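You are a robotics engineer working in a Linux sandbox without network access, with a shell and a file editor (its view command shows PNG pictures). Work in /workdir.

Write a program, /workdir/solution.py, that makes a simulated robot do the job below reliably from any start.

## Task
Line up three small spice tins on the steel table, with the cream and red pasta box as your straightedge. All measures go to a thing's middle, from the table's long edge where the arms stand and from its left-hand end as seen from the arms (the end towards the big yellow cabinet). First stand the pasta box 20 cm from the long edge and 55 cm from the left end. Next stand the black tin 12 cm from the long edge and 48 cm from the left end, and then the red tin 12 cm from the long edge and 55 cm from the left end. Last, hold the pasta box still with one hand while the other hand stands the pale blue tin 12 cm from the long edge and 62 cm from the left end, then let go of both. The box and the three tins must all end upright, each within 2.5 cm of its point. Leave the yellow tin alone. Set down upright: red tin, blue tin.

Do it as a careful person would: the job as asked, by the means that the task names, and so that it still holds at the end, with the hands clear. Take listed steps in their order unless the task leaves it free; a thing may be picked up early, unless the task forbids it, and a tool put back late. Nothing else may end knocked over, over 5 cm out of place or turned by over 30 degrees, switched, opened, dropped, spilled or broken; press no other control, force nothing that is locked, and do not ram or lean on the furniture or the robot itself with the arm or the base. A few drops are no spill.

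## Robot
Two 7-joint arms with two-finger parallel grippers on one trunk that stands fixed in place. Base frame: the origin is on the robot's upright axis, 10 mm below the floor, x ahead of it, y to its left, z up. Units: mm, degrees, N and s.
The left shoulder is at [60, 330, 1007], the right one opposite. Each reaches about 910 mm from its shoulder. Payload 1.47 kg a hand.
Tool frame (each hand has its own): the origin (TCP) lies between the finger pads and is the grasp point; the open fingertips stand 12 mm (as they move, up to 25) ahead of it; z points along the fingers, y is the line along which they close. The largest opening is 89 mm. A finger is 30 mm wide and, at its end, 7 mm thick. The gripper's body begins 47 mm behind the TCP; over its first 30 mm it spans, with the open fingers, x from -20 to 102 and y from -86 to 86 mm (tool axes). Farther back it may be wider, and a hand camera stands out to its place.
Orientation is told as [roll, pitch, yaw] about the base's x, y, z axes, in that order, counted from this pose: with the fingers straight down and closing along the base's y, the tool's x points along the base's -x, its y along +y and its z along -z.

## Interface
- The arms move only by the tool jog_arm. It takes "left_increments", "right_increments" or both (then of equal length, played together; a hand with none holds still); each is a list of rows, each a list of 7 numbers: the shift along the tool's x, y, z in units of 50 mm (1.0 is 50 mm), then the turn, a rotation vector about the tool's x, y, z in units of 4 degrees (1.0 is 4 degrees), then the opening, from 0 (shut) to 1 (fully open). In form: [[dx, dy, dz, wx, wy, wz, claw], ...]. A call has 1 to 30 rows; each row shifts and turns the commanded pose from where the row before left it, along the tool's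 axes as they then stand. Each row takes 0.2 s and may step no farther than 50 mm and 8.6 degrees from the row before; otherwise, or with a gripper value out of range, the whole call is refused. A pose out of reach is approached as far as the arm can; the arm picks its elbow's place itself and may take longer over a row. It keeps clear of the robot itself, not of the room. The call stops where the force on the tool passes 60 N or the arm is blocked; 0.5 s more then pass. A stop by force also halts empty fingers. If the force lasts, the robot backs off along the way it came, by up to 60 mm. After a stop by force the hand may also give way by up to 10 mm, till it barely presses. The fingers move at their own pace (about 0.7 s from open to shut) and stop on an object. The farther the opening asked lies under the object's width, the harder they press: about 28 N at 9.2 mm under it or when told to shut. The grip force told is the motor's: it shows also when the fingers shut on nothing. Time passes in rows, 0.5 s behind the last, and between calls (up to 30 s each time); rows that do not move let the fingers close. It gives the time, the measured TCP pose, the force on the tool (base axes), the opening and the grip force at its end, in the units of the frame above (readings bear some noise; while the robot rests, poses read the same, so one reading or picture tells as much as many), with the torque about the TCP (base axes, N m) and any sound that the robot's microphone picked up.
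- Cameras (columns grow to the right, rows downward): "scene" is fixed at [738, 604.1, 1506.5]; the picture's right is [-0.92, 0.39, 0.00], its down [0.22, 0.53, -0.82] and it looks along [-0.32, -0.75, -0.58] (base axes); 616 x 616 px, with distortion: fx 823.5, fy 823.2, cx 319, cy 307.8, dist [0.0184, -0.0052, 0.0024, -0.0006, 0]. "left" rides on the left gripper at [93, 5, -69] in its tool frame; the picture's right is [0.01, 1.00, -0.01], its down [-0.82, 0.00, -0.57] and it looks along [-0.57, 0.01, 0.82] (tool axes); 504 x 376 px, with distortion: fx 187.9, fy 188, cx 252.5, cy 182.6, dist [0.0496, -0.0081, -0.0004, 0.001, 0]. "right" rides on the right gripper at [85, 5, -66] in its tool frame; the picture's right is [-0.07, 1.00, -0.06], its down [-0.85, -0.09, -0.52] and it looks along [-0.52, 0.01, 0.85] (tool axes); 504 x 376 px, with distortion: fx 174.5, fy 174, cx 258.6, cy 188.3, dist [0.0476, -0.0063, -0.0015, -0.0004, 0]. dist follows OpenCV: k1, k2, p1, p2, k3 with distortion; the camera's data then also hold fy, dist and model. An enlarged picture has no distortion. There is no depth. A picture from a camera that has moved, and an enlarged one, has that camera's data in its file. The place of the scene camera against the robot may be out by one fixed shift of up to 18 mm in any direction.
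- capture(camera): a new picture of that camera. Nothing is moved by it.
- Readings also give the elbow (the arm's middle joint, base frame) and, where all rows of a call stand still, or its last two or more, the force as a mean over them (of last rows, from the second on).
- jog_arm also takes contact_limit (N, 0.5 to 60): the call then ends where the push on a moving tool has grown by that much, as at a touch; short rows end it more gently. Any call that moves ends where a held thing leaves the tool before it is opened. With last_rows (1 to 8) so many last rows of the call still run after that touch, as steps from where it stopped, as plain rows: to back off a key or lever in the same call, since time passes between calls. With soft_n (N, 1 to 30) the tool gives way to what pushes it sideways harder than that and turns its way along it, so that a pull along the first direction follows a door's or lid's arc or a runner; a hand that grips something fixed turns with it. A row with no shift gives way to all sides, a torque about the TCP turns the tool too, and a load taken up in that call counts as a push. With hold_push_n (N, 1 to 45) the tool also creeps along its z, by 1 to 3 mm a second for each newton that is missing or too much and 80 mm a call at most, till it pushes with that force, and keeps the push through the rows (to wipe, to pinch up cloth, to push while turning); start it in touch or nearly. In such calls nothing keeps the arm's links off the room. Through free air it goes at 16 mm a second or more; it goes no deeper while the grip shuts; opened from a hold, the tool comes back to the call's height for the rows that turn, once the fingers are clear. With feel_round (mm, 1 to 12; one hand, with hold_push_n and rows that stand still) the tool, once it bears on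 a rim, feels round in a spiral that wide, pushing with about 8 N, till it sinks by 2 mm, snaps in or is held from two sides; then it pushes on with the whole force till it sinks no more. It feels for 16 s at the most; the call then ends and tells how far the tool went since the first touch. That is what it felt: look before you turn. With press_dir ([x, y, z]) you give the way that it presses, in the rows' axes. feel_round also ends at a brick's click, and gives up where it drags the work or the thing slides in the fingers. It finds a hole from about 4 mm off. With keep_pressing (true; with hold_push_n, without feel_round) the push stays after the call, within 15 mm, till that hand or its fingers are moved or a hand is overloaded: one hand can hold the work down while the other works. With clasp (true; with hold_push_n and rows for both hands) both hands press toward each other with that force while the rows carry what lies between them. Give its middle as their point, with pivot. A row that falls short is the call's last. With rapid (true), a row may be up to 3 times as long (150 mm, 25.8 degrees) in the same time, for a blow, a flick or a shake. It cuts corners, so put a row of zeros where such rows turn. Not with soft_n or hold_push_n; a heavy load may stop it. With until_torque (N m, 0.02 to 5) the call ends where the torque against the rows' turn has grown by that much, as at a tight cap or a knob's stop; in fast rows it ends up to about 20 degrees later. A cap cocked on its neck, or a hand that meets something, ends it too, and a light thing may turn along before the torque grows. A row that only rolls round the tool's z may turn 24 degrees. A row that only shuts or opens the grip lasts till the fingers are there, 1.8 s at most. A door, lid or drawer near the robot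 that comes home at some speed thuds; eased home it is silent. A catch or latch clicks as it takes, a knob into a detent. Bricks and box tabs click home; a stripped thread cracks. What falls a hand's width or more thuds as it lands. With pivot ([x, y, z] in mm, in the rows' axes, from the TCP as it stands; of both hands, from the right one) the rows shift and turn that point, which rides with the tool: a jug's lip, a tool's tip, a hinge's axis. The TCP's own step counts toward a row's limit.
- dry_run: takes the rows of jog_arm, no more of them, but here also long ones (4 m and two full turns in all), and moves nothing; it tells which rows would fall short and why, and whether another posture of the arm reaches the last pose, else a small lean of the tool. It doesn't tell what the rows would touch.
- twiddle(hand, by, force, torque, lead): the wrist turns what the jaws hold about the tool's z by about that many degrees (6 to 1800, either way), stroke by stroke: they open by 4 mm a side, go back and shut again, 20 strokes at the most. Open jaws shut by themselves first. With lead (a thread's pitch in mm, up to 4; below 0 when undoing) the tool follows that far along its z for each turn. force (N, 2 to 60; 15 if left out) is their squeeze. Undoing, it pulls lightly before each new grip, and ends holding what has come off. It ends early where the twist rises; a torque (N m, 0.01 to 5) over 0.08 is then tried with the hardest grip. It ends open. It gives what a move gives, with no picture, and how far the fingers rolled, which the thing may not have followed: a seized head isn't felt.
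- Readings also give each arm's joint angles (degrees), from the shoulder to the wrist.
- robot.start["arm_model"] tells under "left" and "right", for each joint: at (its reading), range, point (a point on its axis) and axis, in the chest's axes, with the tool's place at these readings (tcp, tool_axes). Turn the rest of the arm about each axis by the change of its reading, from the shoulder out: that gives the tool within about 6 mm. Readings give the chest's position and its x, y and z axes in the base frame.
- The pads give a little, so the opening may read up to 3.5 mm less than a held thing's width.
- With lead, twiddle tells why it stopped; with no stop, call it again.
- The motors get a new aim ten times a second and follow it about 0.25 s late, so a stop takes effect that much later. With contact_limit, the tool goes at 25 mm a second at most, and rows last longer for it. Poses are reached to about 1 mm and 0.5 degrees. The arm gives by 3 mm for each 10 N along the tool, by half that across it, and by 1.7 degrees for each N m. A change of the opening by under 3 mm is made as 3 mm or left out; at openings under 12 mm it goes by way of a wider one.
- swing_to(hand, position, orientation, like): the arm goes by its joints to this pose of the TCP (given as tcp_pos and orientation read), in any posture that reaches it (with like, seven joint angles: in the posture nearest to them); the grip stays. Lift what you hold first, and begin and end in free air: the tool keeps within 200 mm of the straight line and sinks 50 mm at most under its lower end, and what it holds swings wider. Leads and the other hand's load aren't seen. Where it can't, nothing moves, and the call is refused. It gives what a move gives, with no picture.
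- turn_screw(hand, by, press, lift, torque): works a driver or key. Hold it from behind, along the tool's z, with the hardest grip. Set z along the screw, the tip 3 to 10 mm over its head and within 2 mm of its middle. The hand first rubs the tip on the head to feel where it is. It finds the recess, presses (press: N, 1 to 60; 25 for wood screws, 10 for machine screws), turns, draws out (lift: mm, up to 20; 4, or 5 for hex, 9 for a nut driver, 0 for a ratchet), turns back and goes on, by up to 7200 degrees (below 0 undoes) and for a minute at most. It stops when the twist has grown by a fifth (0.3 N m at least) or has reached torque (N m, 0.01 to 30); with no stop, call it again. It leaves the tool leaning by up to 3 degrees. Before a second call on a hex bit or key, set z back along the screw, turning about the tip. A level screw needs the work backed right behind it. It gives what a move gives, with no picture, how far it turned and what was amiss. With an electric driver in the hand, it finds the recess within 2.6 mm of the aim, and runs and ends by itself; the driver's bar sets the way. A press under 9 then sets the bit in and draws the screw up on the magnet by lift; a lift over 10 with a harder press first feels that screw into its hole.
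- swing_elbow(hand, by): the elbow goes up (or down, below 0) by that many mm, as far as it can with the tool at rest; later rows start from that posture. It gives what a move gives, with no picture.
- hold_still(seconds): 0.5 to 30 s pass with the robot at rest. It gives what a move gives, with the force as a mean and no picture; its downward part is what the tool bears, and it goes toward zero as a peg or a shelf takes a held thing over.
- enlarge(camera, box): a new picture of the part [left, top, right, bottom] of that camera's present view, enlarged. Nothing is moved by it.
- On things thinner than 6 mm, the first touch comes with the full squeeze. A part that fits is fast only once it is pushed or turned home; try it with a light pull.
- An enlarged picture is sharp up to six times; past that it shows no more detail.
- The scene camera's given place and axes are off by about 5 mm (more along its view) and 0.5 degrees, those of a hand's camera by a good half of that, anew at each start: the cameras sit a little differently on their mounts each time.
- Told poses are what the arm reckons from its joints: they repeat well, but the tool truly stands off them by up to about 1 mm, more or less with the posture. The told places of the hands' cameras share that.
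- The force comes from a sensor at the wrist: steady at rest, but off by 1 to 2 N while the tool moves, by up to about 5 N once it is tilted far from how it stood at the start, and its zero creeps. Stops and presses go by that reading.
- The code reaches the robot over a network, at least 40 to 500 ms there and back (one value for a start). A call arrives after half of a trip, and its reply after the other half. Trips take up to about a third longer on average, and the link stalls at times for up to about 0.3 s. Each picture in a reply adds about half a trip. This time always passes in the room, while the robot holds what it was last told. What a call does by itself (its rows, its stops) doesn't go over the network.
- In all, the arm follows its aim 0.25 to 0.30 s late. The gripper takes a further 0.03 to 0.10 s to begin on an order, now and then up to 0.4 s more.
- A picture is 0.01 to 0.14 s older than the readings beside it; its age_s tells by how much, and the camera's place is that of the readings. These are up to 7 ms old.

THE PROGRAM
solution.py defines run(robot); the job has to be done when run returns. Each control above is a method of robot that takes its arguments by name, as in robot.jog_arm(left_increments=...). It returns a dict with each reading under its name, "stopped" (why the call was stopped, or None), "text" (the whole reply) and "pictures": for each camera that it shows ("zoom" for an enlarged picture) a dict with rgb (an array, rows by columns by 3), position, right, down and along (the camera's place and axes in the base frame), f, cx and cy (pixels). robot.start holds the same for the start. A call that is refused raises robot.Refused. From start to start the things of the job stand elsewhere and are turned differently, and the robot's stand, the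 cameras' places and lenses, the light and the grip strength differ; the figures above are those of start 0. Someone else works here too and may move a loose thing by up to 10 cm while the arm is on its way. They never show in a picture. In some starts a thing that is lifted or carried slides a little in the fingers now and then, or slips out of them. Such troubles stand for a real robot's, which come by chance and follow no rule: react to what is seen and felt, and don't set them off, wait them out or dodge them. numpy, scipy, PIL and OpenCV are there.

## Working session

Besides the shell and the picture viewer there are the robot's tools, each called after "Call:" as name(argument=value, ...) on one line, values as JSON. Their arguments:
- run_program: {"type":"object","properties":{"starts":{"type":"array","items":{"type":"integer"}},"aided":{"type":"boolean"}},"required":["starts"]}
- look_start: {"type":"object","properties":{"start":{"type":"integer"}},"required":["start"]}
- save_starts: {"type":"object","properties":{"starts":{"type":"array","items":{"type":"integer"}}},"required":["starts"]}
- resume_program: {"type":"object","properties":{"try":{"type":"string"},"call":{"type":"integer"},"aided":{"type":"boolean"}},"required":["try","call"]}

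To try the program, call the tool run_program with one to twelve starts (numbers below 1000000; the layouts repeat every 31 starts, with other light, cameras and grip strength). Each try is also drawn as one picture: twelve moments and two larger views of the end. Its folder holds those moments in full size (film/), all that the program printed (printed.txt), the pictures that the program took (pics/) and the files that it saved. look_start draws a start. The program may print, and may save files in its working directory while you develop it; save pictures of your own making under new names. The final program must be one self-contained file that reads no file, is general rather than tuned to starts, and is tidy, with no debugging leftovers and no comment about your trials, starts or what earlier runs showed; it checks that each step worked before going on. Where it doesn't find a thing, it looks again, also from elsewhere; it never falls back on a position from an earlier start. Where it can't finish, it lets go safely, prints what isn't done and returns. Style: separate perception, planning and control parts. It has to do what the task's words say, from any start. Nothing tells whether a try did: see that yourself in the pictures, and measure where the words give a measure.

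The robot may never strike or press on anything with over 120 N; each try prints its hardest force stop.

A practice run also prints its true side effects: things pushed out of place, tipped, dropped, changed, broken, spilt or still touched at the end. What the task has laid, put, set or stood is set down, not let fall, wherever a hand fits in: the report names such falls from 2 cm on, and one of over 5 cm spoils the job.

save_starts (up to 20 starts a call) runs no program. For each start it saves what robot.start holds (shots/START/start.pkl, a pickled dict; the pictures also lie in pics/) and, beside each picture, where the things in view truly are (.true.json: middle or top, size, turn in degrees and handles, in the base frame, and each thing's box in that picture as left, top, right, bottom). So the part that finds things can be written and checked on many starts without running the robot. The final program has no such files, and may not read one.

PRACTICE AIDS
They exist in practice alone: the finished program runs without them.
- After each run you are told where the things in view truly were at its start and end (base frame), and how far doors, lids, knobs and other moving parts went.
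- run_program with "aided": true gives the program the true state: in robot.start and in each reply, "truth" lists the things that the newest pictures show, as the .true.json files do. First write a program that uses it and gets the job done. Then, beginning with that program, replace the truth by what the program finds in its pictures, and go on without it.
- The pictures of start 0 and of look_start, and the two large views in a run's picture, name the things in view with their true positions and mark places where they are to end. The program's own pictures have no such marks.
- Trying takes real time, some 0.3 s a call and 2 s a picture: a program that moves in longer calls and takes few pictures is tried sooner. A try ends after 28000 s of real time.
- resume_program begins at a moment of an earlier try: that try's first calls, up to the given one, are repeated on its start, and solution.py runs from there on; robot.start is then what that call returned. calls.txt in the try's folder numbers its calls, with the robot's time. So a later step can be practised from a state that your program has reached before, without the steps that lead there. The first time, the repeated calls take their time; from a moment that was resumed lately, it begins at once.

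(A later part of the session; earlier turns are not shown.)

```bash
cd /workdir && ls && wc -l src/*.py dev/* && cat src/10_model.py src/20_view.py
```

```text
__pycache__
dev
pics
runs
shots
solution.py
src
start0
    139 src/10_model.py
    145 src/20_view.py
    393 src/30_find.py
    333 src/40_plan.py
    132 src/50_control.py
    272 src/60_task.py
     31 dev/base.py
      3 dev/build.sh
      3 dev/d.sh
     17 dev/dbg_tail.py
      6 dev/ed.py
     39 dev/exp_survey.py
     17 dev/grip.py
     76 dev/load.py
    531 dev/m0.png
    205 dev/m1.png
     42 dev/mock.py
     11 dev/mont.py
     11 dev/plantest.py
   1414 dev/sol.py
     12 dev/summ.py
     19 dev/tinstat.py
     83 dev/v.png
     17 dev/worlds.pkl
   3951 total
"""Line up three spice tins in front of the pasta box on the steel table.

Parts: the robot's geometry, perception (pictures to a model of the table top),
planning (grasps and paths in that model), control (moves with checks) and the task.
Units are mm, degrees and N, in the base frame.
"""
from contextlib import suppress
from dataclasses import dataclass, replace
from heapq import merge
from itertools import chain, islice, product

import cv2
import numpy as np
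from scipy import ndimage, optimize, signal
from scipy.spatial.transform import Rotation

# Where each thing's middle is to stand: (from the long edge, from the left end).
GOALS = {"box": (200, 550), "black": (120, 480), "red": (120, 550), "blue": (120, 620)}
TIN_DIAMETER, TIN_HEIGHT = 48.0, 62.0
NOTES = {}  # DBG
TIN_SIZE = np.array([TIN_DIAMETER, TIN_DIAMETER, TIN_HEIGHT])


class Trouble(Exception):
    """A step did not work out as planned."""


# =====================================================================================
# Geometry of the robot
#
# A hand's pose is [x, y, z, heading, lean]. The fingers always close along a level line.
# Heading is the compass direction of the hand's camera side; lean swings the fingers
# from straight down towards that side.
# =====================================================================================

HANDS = ("left", "right")
OTHER = {"left": "right", "right": "left"}
SHOULDER = {"left": np.array([60.0, 330.0, 1007.0]), "right": np.array([60.0, -330.0, 1007.0])}
UPPER_ARM, FOREARM, WRIST_OFFSET, HAND_LENGTH = 297.7, 351.2, 76.0, 247.0
MAX_OPENING = 89.0
UP = np.array([0.0, 0.0, 1.0])
FINGERS_DOWN = np.diag([-1.0, 1.0, -1.0])


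def norm(vector):
    return np.linalg.norm(vector, axis=-1)


def unit(vector):
    return vector / np.maximum(norm(vector), 1e-9)[..., None]


def dot(a, b):
    return np.sum(a * b, axis=-1)


def across(vector, axis):
    """The unit direction of the part of vector that is square to the unit axis."""
    return unit(vector - dot(vector, axis)[..., None] * axis)


def wrap(angle, period=360.0):
    return (angle + period / 2) % period - period / 2


def level(heading):
    """The level unit vector with this compass direction."""
    angle = np.radians(heading)
    return np.stack([np.cos(angle), np.sin(angle), np.zeros_like(angle)], axis=-1)


def bearing(vector):
    return np.degrees(np.arctan2(vector[..., 1], vector[..., 0]))


def tool_axes(pose):
    """The tool's x, y and z axes as columns, for any array of poses."""
    ahead, lean = level(pose[..., 3]), np.radians(pose[..., 4])[..., None]
    x = ahead * np.cos(lean) + UP * np.sin(lean)
    z = ahead * np.sin(lean) - UP * np.cos(lean)
    return np.stack([x, np.cross(z, x), z], axis=-1)


def unwound(hand, position, heading):
    """The heading counted so that turning evenly towards it never passes the wrist's end stop."""
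    outward = bearing(position - SHOULDER[hand])
    return outward + wrap(heading - outward)


def fingertip(opening):
    """How far the fingertips stand ahead of the TCP; the linkage swings them out as they shut."""
    return np.sqrt(54.7 ** 2 - (opening / 2 - 9.5) ** 2) - 29.0


def hand_spheres(opening, camera):
    """Spheres [x, y, z, radius] that fill the gripper and its camera, in the tool frame."""
    tip, half = fingertip(opening), opening / 2
    housing = np.asarray(camera) + [7, 0, -12]
    strut = np.array([35.0, 0.0, -122.0])
    spheres = [[*housing, 21], [*(0.6 * housing + 0.4 * strut), 10], [*(0.3 * housing + 0.7 * strut), 10],
               [0, 0, -163, 46], [0, 0, -205, 42], [0, 0, -HAND_LENGTH, 42]]
    for side in (-1, 1):
        spheres += [[x, side * (half + 7), tip - back, 7.5] for x in (-9, 9) for back in (6, 19, 32)]
        spheres += [[0, side * (half + 10), tip - 47, 13], [0, side * (half + 25), tip - 62, 13],
                    [0, side * (half + 29), -66, 15]]
        spheres += [[x, side * y, -62, 17] for x in (-11, 11) for y in (12, 36)]
        spheres += [[0, side * 22, -92, 31], [0, side * 14, -125, 37]]
    return np.array(spheres, float)


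def arm_posture(hand, pose):
    """Spheres from the wrist to the elbow with the elbow up, and the slack (about mm) left
    before the arm is stretched or a wrist joint is at its end."""
    axes = tool_axes(pose)
    x, z = axes[..., 0], axes[..., 2]
    shoulder = SHOULDER[hand]
    back = pose[..., :3] - HAND_LENGTH * z
    elbow = shoulder + 200 * UP
    for _ in range(3):
        offset = across(elbow + 75 * UP - back, z)
        wrist = back + WRIST_OFFSET * offset
        span = norm(wrist - shoulder)
        line = unit(wrist - shoulder)
        along = np.clip((span ** 2 + UPPER_ARM ** 2 - FOREARM ** 2) / (2 * span), -UPPER_ARM, UPPER_ARM)
        elbow = shoulder + along[..., None] * line + np.sqrt(UPPER_ARM ** 2 - along ** 2)[..., None] * across(UP, line)
    roll = np.degrees(np.arccos(np.clip(-dot(offset, x), -1, 1)))
    bend = np.degrees(np.arccos(np.clip(dot(unit(wrist - elbow - 75 * UP), z), -1, 1)))
    slack = np.minimum.reduce([UPPER_ARM + FOREARM - span, span - 200, 2 * (165 - roll), bend - 14])
    centres = [(wrist + back) / 2 + 15 * z] + [wrist + part * (elbow - wrist) for part in np.linspace(0, 1, 6)]
    radii = np.broadcast_to(np.array([46.0, 62, 58, 52, 50, 50, 50])[:, None], slack.shape + (7, 1))
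    return np.concatenate([np.stack(centres, axis=-2), radii], axis=-1), slack


def riding(pose, spheres):
    """Tool-frame spheres in the base frame, for any array of poses."""
    centres = pose[..., None, :3] + spheres[:, :3] @ np.swapaxes(tool_axes(pose), -1, -2)
    return np.concatenate([centres, np.broadcast_to(spheres[:, 3:], centres.shape[:-1] + (1,))], axis=-1)


# =====================================================================================
# Perception
# =====================================================================================

def disc(radius):
    return cv2.getStructuringElement(cv2.MORPH_ELLIPSE, (2 * radius + 1, 2 * radius + 1))


def morph(mask, operation, radius):
    return cv2.morphologyEx(mask.astype(np.uint8), operation, disc(radius)).astype(bool)


def blur(image, sigma):
    return cv2.GaussianBlur(np.asarray(image, np.float32), (0, 0), sigma)


def sample(image, pixels):
    """The image's values at an array of [column, row] places; 0 outside it."""
    flat = pixels.reshape(-1, 2).astype(np.float32)
    padded = np.resize(flat, (len(flat) // 1024 + 1, 1024, 2))
    values = cv2.remap(np.asarray(image, np.float32), padded, None, cv2.INTER_LINEAR)
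    return values.reshape(-1, *image.shape[2:])[:len(flat)].reshape(pixels.shape[:-1] + image.shape[2:])


class View:
    """One picture with its camera, the part that the robot leaves open, and the bare table in it.

    colour holds [lightness, redness, yellowness] as logarithms against the table's own
    colour, which takes out the camera's brightness and colour cast.
    """

    def __init__(self, hand, picture, robot_spheres):
        self.hand, self.rgb = hand, np.ascontiguousarray(picture["rgb"], np.uint8)
        self.origin = np.array(picture["position"], float)
        self.axes = np.array([picture["right"], picture["down"], picture["along"]], float)
        self.focal = np.array([picture["f"], picture.get("fy", picture["f"])], float)
        self.centre = np.array([picture["cx"], picture["cy"]], float)
        self.distortion = np.array(picture.get("dist", np.zeros(5)), float)
        red, green, blue = np.moveaxis(np.log(self.rgb.astype(np.float32) + 12), -1, 0)
        self.colour = np.dstack([(red + green + blue) / 3, red - green, (red + green) / 2 - blue])
        self.open = ~self._covered(robot_spheres)
        self.bare = self._bare_table()

    def project(self, points):
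        """[column, row] of each point; far outside the picture for those out of view."""
        local = (points - self.origin) @ self.axes.T
        depth = np.maximum(local[..., 2], 1e-3)
        x, y = local[..., 0] / depth, local[..., 1] / depth
        shrink = np.minimum(1, 20 / np.maximum(np.hypot(x, y), 1e-9))
        x, y = x * shrink, y * shrink
        k1, k2, p1, p2 = self.distortion[:4]
        r2 = np.minimum(x * x + y * y, norm(self.centre / self.focal) ** 2)
        gain = 1 + k1 * r2 + k2 * r2 * r2
        bent = np.stack([x * gain + 2 * p1 * x * y + p2 * (r2 + 2 * x * x),
                         y * gain + 2 * p2 * x * y + p1 * (r2 + 2 * y * y)], axis=-1)
        return bent * self.focal + self.centre

    def rays(self, pixels):
        matrix = np.array([[self.focal[0], 0, self.centre[0]], [0, self.focal[1], self.centre[1]], [0, 0, 1]])
        flat = cv2.undistortPoints(np.array(pixels, float).reshape(-1, 1, 2), matrix, self.distortion)[:, 0]
        return np.column_stack([flat, np.ones(len(flat))]) @ self.axes

    def sees(self, points):
        return sample(self.open, self.project(points)) > 0.99

    def outline(self, points):
        """The mask of the convex body with these corner points."""
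        mask = np.zeros(self.colour.shape[:2], np.uint8)
        cv2.fillConvexPoly(mask, cv2.convexHull(np.round(self.project(points)).astype(np.int32)), 1)
        return mask.astype(bool)

    def _covered(self, spheres):
        mask = np.zeros(self.colour.shape[:2], bool)
        turn = np.linspace(0, 2 * np.pi, 16, endpoint=False)[:, None]
        for *centre, radius in spheres:
            sight = centre - self.origin
            if sight @ self.axes[2] > 0.5 * radius and norm(sight) > 1.5 * radius:
                side = across(self.axes[0], unit(sight))
                ring = np.cos(turn) * side + np.sin(turn) * np.cross(unit(sight), side)
                mask |= self.outline(centre + (radius + 6) * ring)
        return mask

    def _bare_table(self):
        """Large, smooth patches of the commonest bright colour. Also balances colour on it."""
        soft = blur(self.colour, 1.0)
        soft[..., 1:] = blur(self.colour, 1.6)[..., 1:]
        slope = np.zeros(soft.shape[:2], np.float32)
        for order in ((1, 0), (0, 1)):
            change = cv2.Sobel(soft, cv2.CV_32F, *order) / 8
            # A shadow's slope is the same over a wide patch, so its median there cancels it.
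            coded = np.clip(change[..., 0], -0.025, 0.025) * 4000 + 128.5
            change[..., 0] -= (cv2.medianBlur(coded.astype(np.uint8), 11) - 128.0) / 4000
            slope = np.hypot(slope, norm(change))
        bright = self.open & (soft[..., 0] > np.percentile(soft[..., 0][self.open], 92) - 0.3)
        calm = bright & (slope <= np.percentile(slope[bright], 60))
        white = np.median(soft[calm], axis=0)
        self.colour -= white
        soft -= white
        limit = max(0.008, 3.4 * np.median(slope[calm])) * np.exp(-1.2 * np.minimum(soft[..., 0], 0))
        plain = self.open & (slope < limit) & (norm(soft[..., 1:]) < 0.06) & (soft[..., 0] > -0.6)
        labels, _ = ndimage.label(morph(~ndimage.binary_opening(~plain, np.ones((2, 2))), cv2.MORPH_ERODE, 4))
        areas = np.bincount(labels.ravel())
        areas[0] = 0
        return ndimage.binary_dilation((areas > 0.08 * areas.max())[labels], iterations=9, mask=plain)


def remounted(view, error):
    """A view's origin and axes with its camera shifted and turned by error, in the camera's own axes."""
    return view.origin + error[:3] @ view.axes, Rotation.from_rotvec(error[3:], degrees=True).as_matrix() @ view.axes


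def mount_errors(views):
    """How each hand's camera sits off its told place, such that sight lines to the same spot meet."""
    sift, matcher = cv2.SIFT_create(contrastThreshold=0.015, enable_precise_upscale=True), cv2.BFMatcher()
    spots = []
    for view in views:
        places, looks = sift.detectAndCompute(cv2.cvtColor(view.rgb, cv2.COLOR_RGB2GRAY), view.open.astype(np.uint8))
        if len(places) > 10:
            spots.append((view, unit(view.rays([place.pt for place in places])) @ view.axes.T, looks))
    pairs = []
    for index, (view_a, rays_a, looks_a) in enumerate(spots):
        for view_b, rays_b, looks_b in spots[:index]:
            same = [best for best, second in matcher.knnMatch(looks_a, looks_b, k=2) if best.distance < 0.75 * second.distance]
            pairs.append((view_a, rays_a[[m.queryIdx for m in same]], view_b, rays_b[[m.trainIdx for m in same]]))
    usual = np.array([3, 3, 3, 0.3, 0.3, 0.3])

    def by_hand(values):
        return dict(zip(HANDS, values.reshape(2, 6) * usual))

    def misses(values, spread):
        errors, gaps = by_hand(values), [values]
        for view_a, rays_a, view_b, rays_b in pairs:
            origin_a, axes_a = remounted(view_a, errors[view_a.hand])
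            origin_b, axes_b = remounted(view_b, errors[view_b.hand])
            plane_a, plane_b = np.cross(origin_b - origin_a, rays_a @ axes_a), np.cross(origin_b - origin_a, rays_b @ axes_b)
            gap = np.degrees(dot(plane_a, rays_b @ axes_b) / (np.hypot(norm(plane_a), norm(plane_b)) + 1)) / spread
            gaps.append(gap / np.sqrt(1 + gap ** 2))
        return np.concatenate(gaps)

    values = np.zeros(12)
    for spread in (1.0, 0.5, 0.25):
        values = optimize.least_squares(misses, values, args=(spread,), max_nfev=15).x
    return by_hand(values)
```

```bash
cd /workdir && cat src/40_plan.py
```

```text
# =====================================================================================
# Planning
# =====================================================================================

LEAST_GAP, LEAST_SLACK = 2.5, 2.0
CARRY_HEIGHT, PATH_STEP = 30.0, 10.0
PATH_PER_COST = 300.0  # mm of free way that weigh as much as one unit of a grasp's cost
PAD_MIDDLE = 4.0  # ahead of the TCP


class Space:
    """Distances to all that stands on the table but one thing, and to the other arm."""
    CELL, BORDER, FAR = HEIGHT_CELL, 32, 160.0

    def __init__(self, scene, without, spheres):
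        self.table = scene.table
        heights = np.pad(scene.heights, self.BORDER)
        self.first = np.append(self.table.measures(table_grid(self.table, self.CELL)[0, 0]) - self.BORDER * self.CELL, 0)
        levels = np.arange(0, TALLEST + 1.5 * self.FAR, self.CELL)
        solid = levels < heights[..., None]
        self.field = np.minimum(ndimage.distance_transform_edt(~solid, self.CELL) - self.CELL / 2, self.FAR)
        inward, along = self.first[:2, None, None] + np.indices(heights.shape) * self.CELL
        points = self.table.point(inward, along)[:, :, None] + levels[:, None] * UP
        for thing in scene.things.values():
            if thing.name != without:
                part = self._around(thing.middle, norm(thing.size) / 2)
                self.field[part] = np.minimum(self.field[part], thing.distance(points[part]))
        for sphere in spheres:
            part = self._around(sphere[:3], sphere[3])
            self.field[part] = np.minimum(self.field[part], norm(points[part] - sphere[:3]) - sphere[3] - 15)

    def _cells(self, points):
        places = np.concatenate([self.table.measures(points), points[..., 2:] - self.table.top], axis=-1)
        return (places - self.first) / self.CELL

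    def _around(self, point, radius):
        half = (radius + self.FAR) / self.CELL
        return tuple(slice(max(int(cell - half), 0), max(int(cell + half) + 1, 0)) for cell in self._cells(point))

    def gap(self, spheres):
        """The least gap between each set of spheres and the obstacles."""
        cells = np.moveaxis(self._cells(spheres[..., :3]), -1, 0)
        return (ndimage.map_coordinates(self.field, cells, order=1, cval=self.FAR) - spheres[..., 3]).min(axis=-1)


@dataclass
class Grasp:
    """A hand's pose round a thing, the pose clear above it, and the opening between the two."""
    pose: np.ndarray
    above: np.ndarray
    opening: float
    cost: float


@dataclass
class Transfer:
    """How one hand takes a thing, moves it along a path and stands it down."""
    hand: str
    pick: Grasp
    path: np.ndarray
    place: Grasp
    goal: Thing
    cost: float
    landings: np.ndarray = None  # where along the path it can be set down early; None if it is never lifted
    hold: Grasp = None  # how the other hand holds the box meanwhile, if it does


def fill(thing):
    """Spheres that fill a thing, from its foot and in its own axes."""
    radius = thing.size[1] / 2
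    reach = thing.size / 2 - radius + (0 if thing.round else 6)
    lengthwise = np.linspace(-reach[0], reach[0], 1 if thing.round else 4)
    upward = np.linspace(radius - 10, thing.size[2] - radius + 10, 3 if thing.round else 6)
    return np.array([[x, 0, z, radius + 2] for x in lengthwise for z in upward])


def grips(thing, firm=False):
    """Ways to hold a thing: rows of [lean, the pads' offset from its middle towards the hand, their height, cost].

    A firm grip on the box is deep and near enough to its middle for it neither to swing nor to slide out.
    """
    length, _, height = thing.size
    if thing.round:
        return np.array([[lean, 0, 0.6 * height, abs(lean - 20) / 40] for lean in range(-25, 66, 5)])
    rows = []
    for lean, offset, depth in product((-15, *range(0, 85, 6), 88), (0, 12, *(length / 2 - np.arange(22, 43, 5))),
                                       (22, 30, 38, 48, 60)):
        sine, cosine = abs(np.sin(np.radians(lean))), np.cos(np.radians(lean))
        towards_palm = min((length / 2 - offset) * sine + depth * cosine, (depth + 15 * sine) / cosine)
        if towards_palm < 46 and (not firm or (depth >= 30 and offset < 42)):
            rows.append([lean, offset, height - depth, (offset / 22) ** 2 + (max(42 - depth, 0) / 12) ** 2 + abs(lean) / 120])
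    return np.array(rows)


def load_spheres(thing, grip, turn=0):
    """The spheres of a held thing in the tool frame, with the thing turned against the hand's heading."""
    lean, offset, height, _ = grip
    spheres = fill(thing)
    spheres[:, :3] = (spheres[:, :3] + [offset, 0, -height]) @ tool_axes(np.array([0, 0, 0, -turn, lean])) + [0, 0, PAD_MIDDLE]
    return spheres


def shifted(pose, shift):
    return pose + np.concatenate([shift, np.zeros(np.shape(shift)[:-1] + (2,))], axis=-1)


def travel(knots):
    """The length of each leg of a path, with turns counted by how far they swing the hand."""
    return norm(np.diff(knots, axis=-2) * [1, 1, 1, 2.5, 2.5])


def resampled(knots, parts):
    """The poses at these parts (0 to 1) of a path's length."""
    marks = np.append(0, np.cumsum(travel(knots) + 1e-6))
    return np.stack([np.interp(parts * marks[-1], marks, values) for values in np.transpose(knots)], axis=-1)


class Planner:
    """Grasps and paths of one hand in a space."""

    def __init__(self, hand, camera, space):
        self.hand, self.camera, self.space = hand, camera, space

    def rate(self, poses, opening, load=None):
        """For each pose its margin (below 0 it is ruled out) and a cost for coming close to anything."""
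        arm, slack = arm_posture(self.hand, poses)
        spheres = riding(poses, hand_spheres(opening, self.camera))
        lowest = np.minimum(*[(part[..., 2] - part[..., 3]).min(axis=-1) for part in (spheres, arm)])
        gap, arm_gap = np.minimum(self.space.gap(spheres), 3 * (lowest - self.space.table.top - 6)), self.space.gap(arm)
        if load is not None:
            carried = riding(poses, load)
            inside_edges = self.space.table.measures(carried[..., :3]).min(axis=(-1, -2))
            gap = np.minimum.reduce([gap, self.space.gap(carried), inside_edges - 20])
        # The arm picks its elbow's place itself, so it is given a wider berth than the hand.
        cost = sum(weight * np.exp(-np.maximum(room, -5) / scale)
                   for weight, room, scale in ((12, gap, 7), (14, arm_gap, 22), (6, slack, 10)))
        return np.minimum(np.minimum(gap, arm_gap) - LEAST_GAP, slack - LEAST_SLACK), cost

    def grasps(self, thing, grip, opening, skews=(0,), lift=CARRY_HEIGHT):
        """The grasps of a thing with this grip: the best one from each side."""
        lean, offset, height, _ = grip
        sides = np.arange(0, 360, 7.5) if thing.round else thing.heading + np.array([0, 180])
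        side, skew, slant = (values.ravel() for values in np.meshgrid(sides, skews, (0, np.sin(np.radians(lean)))))
        pads = thing.foot - offset * level(side) + height * UP
        poses = np.column_stack([pads, unwound(self.hand, pads, side + skew), np.full(len(side), lean)])
        poses = shifted(poses, -PAD_MIDDLE * tool_axes(poses)[..., 2])
        way_out = (min(thing.size[2] - height, 45) + 42) * (UP - slant[:, None] * level(side))
        way = shifted(poses[:, None], np.linspace(0, 1, 6)[:, None] * way_out[:, None])
        margin, cost = self.rate(way, opening)
        fingers = riding(way, hand_spheres(opening + 3, self.camera))
        own_gap = (thing.distance(fingers[..., :3]) - fingers[..., 3]).min(axis=(1, 2))
        margin = np.minimum.reduce([margin.min(axis=1), own_gap - 4, self.rate(shifted(poses, lift * UP), thing.size[1])[0]])
        cost = cost.max(axis=1) + np.abs(skew) / 10 + 0.3 * np.abs(slant) + np.abs(poses[:, 3]) / 400
        cost += 0 if thing.round else 8 * np.exp(-np.abs(own_gap) / 4)
        best = {side[k] // 30: k for k in np.argsort(-cost) if margin[k] > 0}
        return [Grasp(way[k, 0], way[k, -1], opening, cost[k]) for k in best.values()]

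    def path(self, start, end, opening, load=None):
        """Knots of a clear path (or None) and its cost. A load stays upright and as low as the way allows.

        Random detours are rated, and the best ones are varied further in ever smaller steps.
        """
        random = np.random.default_rng(0)
        straight = np.linspace(start, end, 6)
        inner = np.array([0, 1, 1, 1, 1, 0])[:, None]
        ends = min(self.rate(np.array([start, end]), opening, load)[0].min(), 0)

        def costs(paths):
            legs = travel(paths)
            poses = np.array([resampled(knots, np.linspace(0, 1, 40)[1:-1]) for knots in paths])
            margin, cost = self.rate(poses, opening, load)
            if load is not None:
                cost += (poses[..., 2] - min(start[2], end[2])) / 15
            return legs.sum(axis=1) * (1 + cost.mean(axis=1)) + 300 * np.maximum(ends - margin, 0).sum(axis=1)

        best = np.array([straight + inner * [0, 0, rise, 0, 0] for rise in (0, 40, 80, 150, 220, 290)])
        for spread in (130, 100, 70, 50, 35, 25, 15, 10):
            noise = random.normal(size=(260, 6, 5)) * 0.6 + random.normal(size=(260, 1, 5)) * 0.8
            noise *= spread * inner * [1, 1, 0.6, 0.25, 0.15 * (load is None)] * random.uniform(0.3, 1, (260, 1, 1))
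            paths = np.concatenate([best, best[random.integers(len(best), size=260)] + noise])
            paths[..., 2] = np.maximum(paths[..., 2], min(start[2], end[2]))
            best = paths[np.argsort(costs(paths))[:8]]
        for knots in best:
            if self.rate(resampled(knots, np.linspace(0, 1, 200)), opening, load)[0].min() > ends - 0.5:
                return knots, costs(knots[None])[0] / PATH_PER_COST
        return None, np.inf


def apart(pose, other):
    return travel(np.array([pose, other]))[0]


def grasp_pairs(planners, thing, goal, firm=True):
    """Grasps at the thing's place and at its goal that share a hand and a grip, each with its cost."""
    width = thing.size[1]
    for planner, grip in product(planners, grips(thing, firm)):
        places = planner.grasps(goal, grip, width + 8 if thing.round else MAX_OPENING)
        for narrowed, opening in enumerate((MAX_OPENING, width + 20, width + 12) if places else ()):
            for pick, place in product(planner.grasps(thing, grip, opening), places):
                turn = abs(pick.pose[3] - place.pose[3]) / 80
                yield grip[3] + pick.cost + place.cost + turn + narrowed ** 2, planner, grip, pick, place


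def at_least(pair):
    """What a transfer with this pair of grasps costs if the straight path is free."""
    cost, _, _, pick, place = pair
    return cost + apart(pick.pose, place.pose) / PATH_PER_COST


def plan_carry(pair, goal):
    """The transfer between a pair of grasps, or None."""
    cost, planner, grip, pick, place = pair
    load, lift = load_spheres(goal, grip), CARRY_HEIGHT * UP
    path, path_cost = planner.path(shifted(pick.pose, lift), shifted(place.pose, lift), goal.size[1], load)
    if path is None:
        return None
    path = resampled(path, np.linspace(0, 1, int(travel(path).sum() / PATH_STEP) + 2))
    drops = path[:, 2] - place.pose[2]
    landings = (drops < TIN_HEIGHT) & (planner.rate(shifted(path, -drops[:, None] * UP), place.opening, load)[0] > 0)
    NOTES[path.tobytes()] = (np.round([cost, pick.cost, place.cost, path_cost], 1), "offset", round(grip[1]), "depth", round(goal.size[2] - grip[2]))  # DBG
    return Transfer(planner.hand, pick, path, place, goal, cost + path_cost, landings)


def plan_transfers(planners, thing, goal, firm=True, tries=16):
    """Ways to move a thing to a goal, the best first.

    Paths are sought for the most promising pairs of grasps, passing over ones much like an earlier pair;
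    a transfer is handed out once no later pair can clearly beat it.
    """
    tried, found = [], []
    for pair in sorted(grasp_pairs(planners, thing, goal, firm), key=at_least):
        _, planner, _, pick, place = pair
        if any(planner is other and apart(pick.pose, a.pose) + apart(place.pose, b.pose) < 25 + 10 * len(tried)
               for _, other, _, a, b in tried):
            continue
        while found and found[0].cost < at_least(pair) + 1:
            yield found.pop(0)
        tried.append(pair)
        found = sorted(filter(None, found + [plan_carry(pair, goal)]), key=lambda transfer: transfer.cost)
        if len(tried) == tries:
            break
    yield from found


def free_places(scene, thing):
    """Places in front of the arms where a thing can stand with room round it."""
    space = Space(scene, thing.name, [])
    for inward, along, turn in product((80, 140, 200, 260), range(150, 900, 70), (0,) if thing.round else (-30, 0, 30)):
        place = replace(thing, foot=scene.table.point(inward, along), heading=scene.table.heading + 90 + turn)
        spheres = fill(place)
        spheres[:, :3] = place.foot + spheres[:, :3] @ place.axes
        if space.gap(spheres[None])[0] > 25:
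            yield place


def plan_stopovers(planners, scene, thing, goal):
    """Transfers to a place from which the thing can be taken afresh; their cost includes the way on from there."""
    def least_cost(start, end):
        return min(map(at_least, grasp_pairs(planners, start, end)), default=np.inf)

    places = [place for place in free_places(scene, thing) if not place.near(thing, 60, 20)]
    places.sort(key=lambda place: norm(place.foot - thing.foot) + norm(place.foot - goal.foot) + norm(place.foot[:2]))
    rated = [(least_cost(thing, place), least_cost(place, goal), place) for place in places[:8 if thing.round else 24]]
    transfers = []
    for first, onward, place in sorted(rated, key=lambda entry: entry[0] + entry[1])[:3]:
        for transfer in islice(plan_transfers(planners, thing, place, tries=4), int(first + onward < np.inf)):
            transfers.append(replace(transfer, cost=transfer.cost + onward))
    return sorted(transfers, key=lambda transfer: transfer.cost)


def turned(pose, centre, angle):
    """The pose swung round an upright axis."""
    position = centre + Rotation.from_euler("z", angle, degrees=True).apply(pose[:3] - centre)
    return np.array([*position, pose[3] + angle, pose[4]])


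def carried_to(plan, at):
    """The thing as it would stand under this point of a transfer's path."""
    pose, end = plan.path[at], plan.place.pose
    foot = turned(np.append(plan.goal.foot, [0, 0]), end[:3], pose[3] - end[3])[:3] + (pose - end)[:3] * [1, 1, 0]
    return replace(plan.goal, foot=foot, heading=plan.goal.heading + pose[3] - end[3])


def plan_turns(planners, box, goal):
    """Ways to turn a far box on the spot so that a firm grip reaches it, the best first.

    For this the fingers may meet it askew, which reaches farther than a grip that could lift it.
    """
    picks = [(planner, grip, pick) for planner in planners for grip in grips(box)
             for pick in planner.grasps(box, grip, MAX_OPENING, skews=np.arange(-30, 31, 3), lift=0)]
    turns = []
    for angle in (-48, -36, -24, -12, 12, 24, 36, 48):
        after = replace(box, heading=box.heading + angle)
        facing = min(abs(wrap(after.heading - bearing(box.foot - shoulder), 180)) for shoulder in SHOULDER.values())
        onward = min((grip[3] + pick.cost for planner, grip in product(planners, grips(box, firm=True))
                      for pick in planner.grasps(after, grip, MAX_OPENING)), default=30 + facing / 3)
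        onward = min(onward + 10, min(map(at_least, grasp_pairs(planners, after, goal)), default=np.inf))
        for planner, grip, pick in picks:
            # The box may stay askew or turn in line with the fingers: there has to be room for both.
            load = np.vstack([load_spheres(box, grip, turn) for turn in (wrap(box.heading - pick.pose[3], 180), 0)])
            path = np.array([turned(pick.pose, box.foot, part) for part in np.linspace(0, angle, 8)])
            place = replace(pick, pose=path[-1], above=turned(pick.above, box.foot, angle))
            margin, cost = planner.rate(np.vstack([path[1:], place.above]), MAX_OPENING, load)
            if margin.min() > 0:
                total = pick.cost + cost.max() + grip[2] / 20 + abs(angle) / 15 + onward
                turns.append(Transfer(planner.hand, pick, path, place, after, total))
                NOTES[path.tobytes()] = ("TURN", angle, "skew", round(wrap(pick.pose[3] - box.heading, 180)), np.round([pick.cost, cost.max(), onward], 1), "offset", round(grip[1]), "depth", round(box.size[2] - grip[2]))  # DBG
    return sorted(turns, key=lambda turn: turn.cost)[:60:6]


def plan_holds(planner, box):
    """Grasps in which a hand can hold the box where it stands, the best first."""
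    holds = []
    for grip in grips(box):
        for grasp in planner.grasps(box, grip, MAX_OPENING, lift=0):
            nearer = norm(box.foot - SHOULDER[planner.hand]) - norm(grasp.pose[:3] - SHOULDER[planner.hand])
            holds.append((grasp.cost + 0.2 * grip[3] - nearer / 15 + abs(grip[0] - 50) / 30, grasp))
    return [grasp for _, grasp in sorted(holds, key=lambda hold: hold[0])]


def goal_choices(scene, name):
    """A thing's goal, then places a little off it in case the fingers have no room there."""
    goal = scene.goal(name)
    return [goal] + [replace(goal, foot=goal.foot + 8 * level(scene.table.heading + way)) for way in (225, 135, 0)]


def spare_places(scene, thing, blocked):
    """A few places for a thing that are well away from the blocked thing and from the goals, the nearest first."""
    keep_off = np.array([blocked.foot] + [scene.table.point(*goal) for goal in GOALS.values()])
    places = [place for place in free_places(scene, thing) if norm(place.foot - keep_off).min() > 140]
    return sorted(places, key=lambda place: norm(place.foot - thing.foot))[:3]
```

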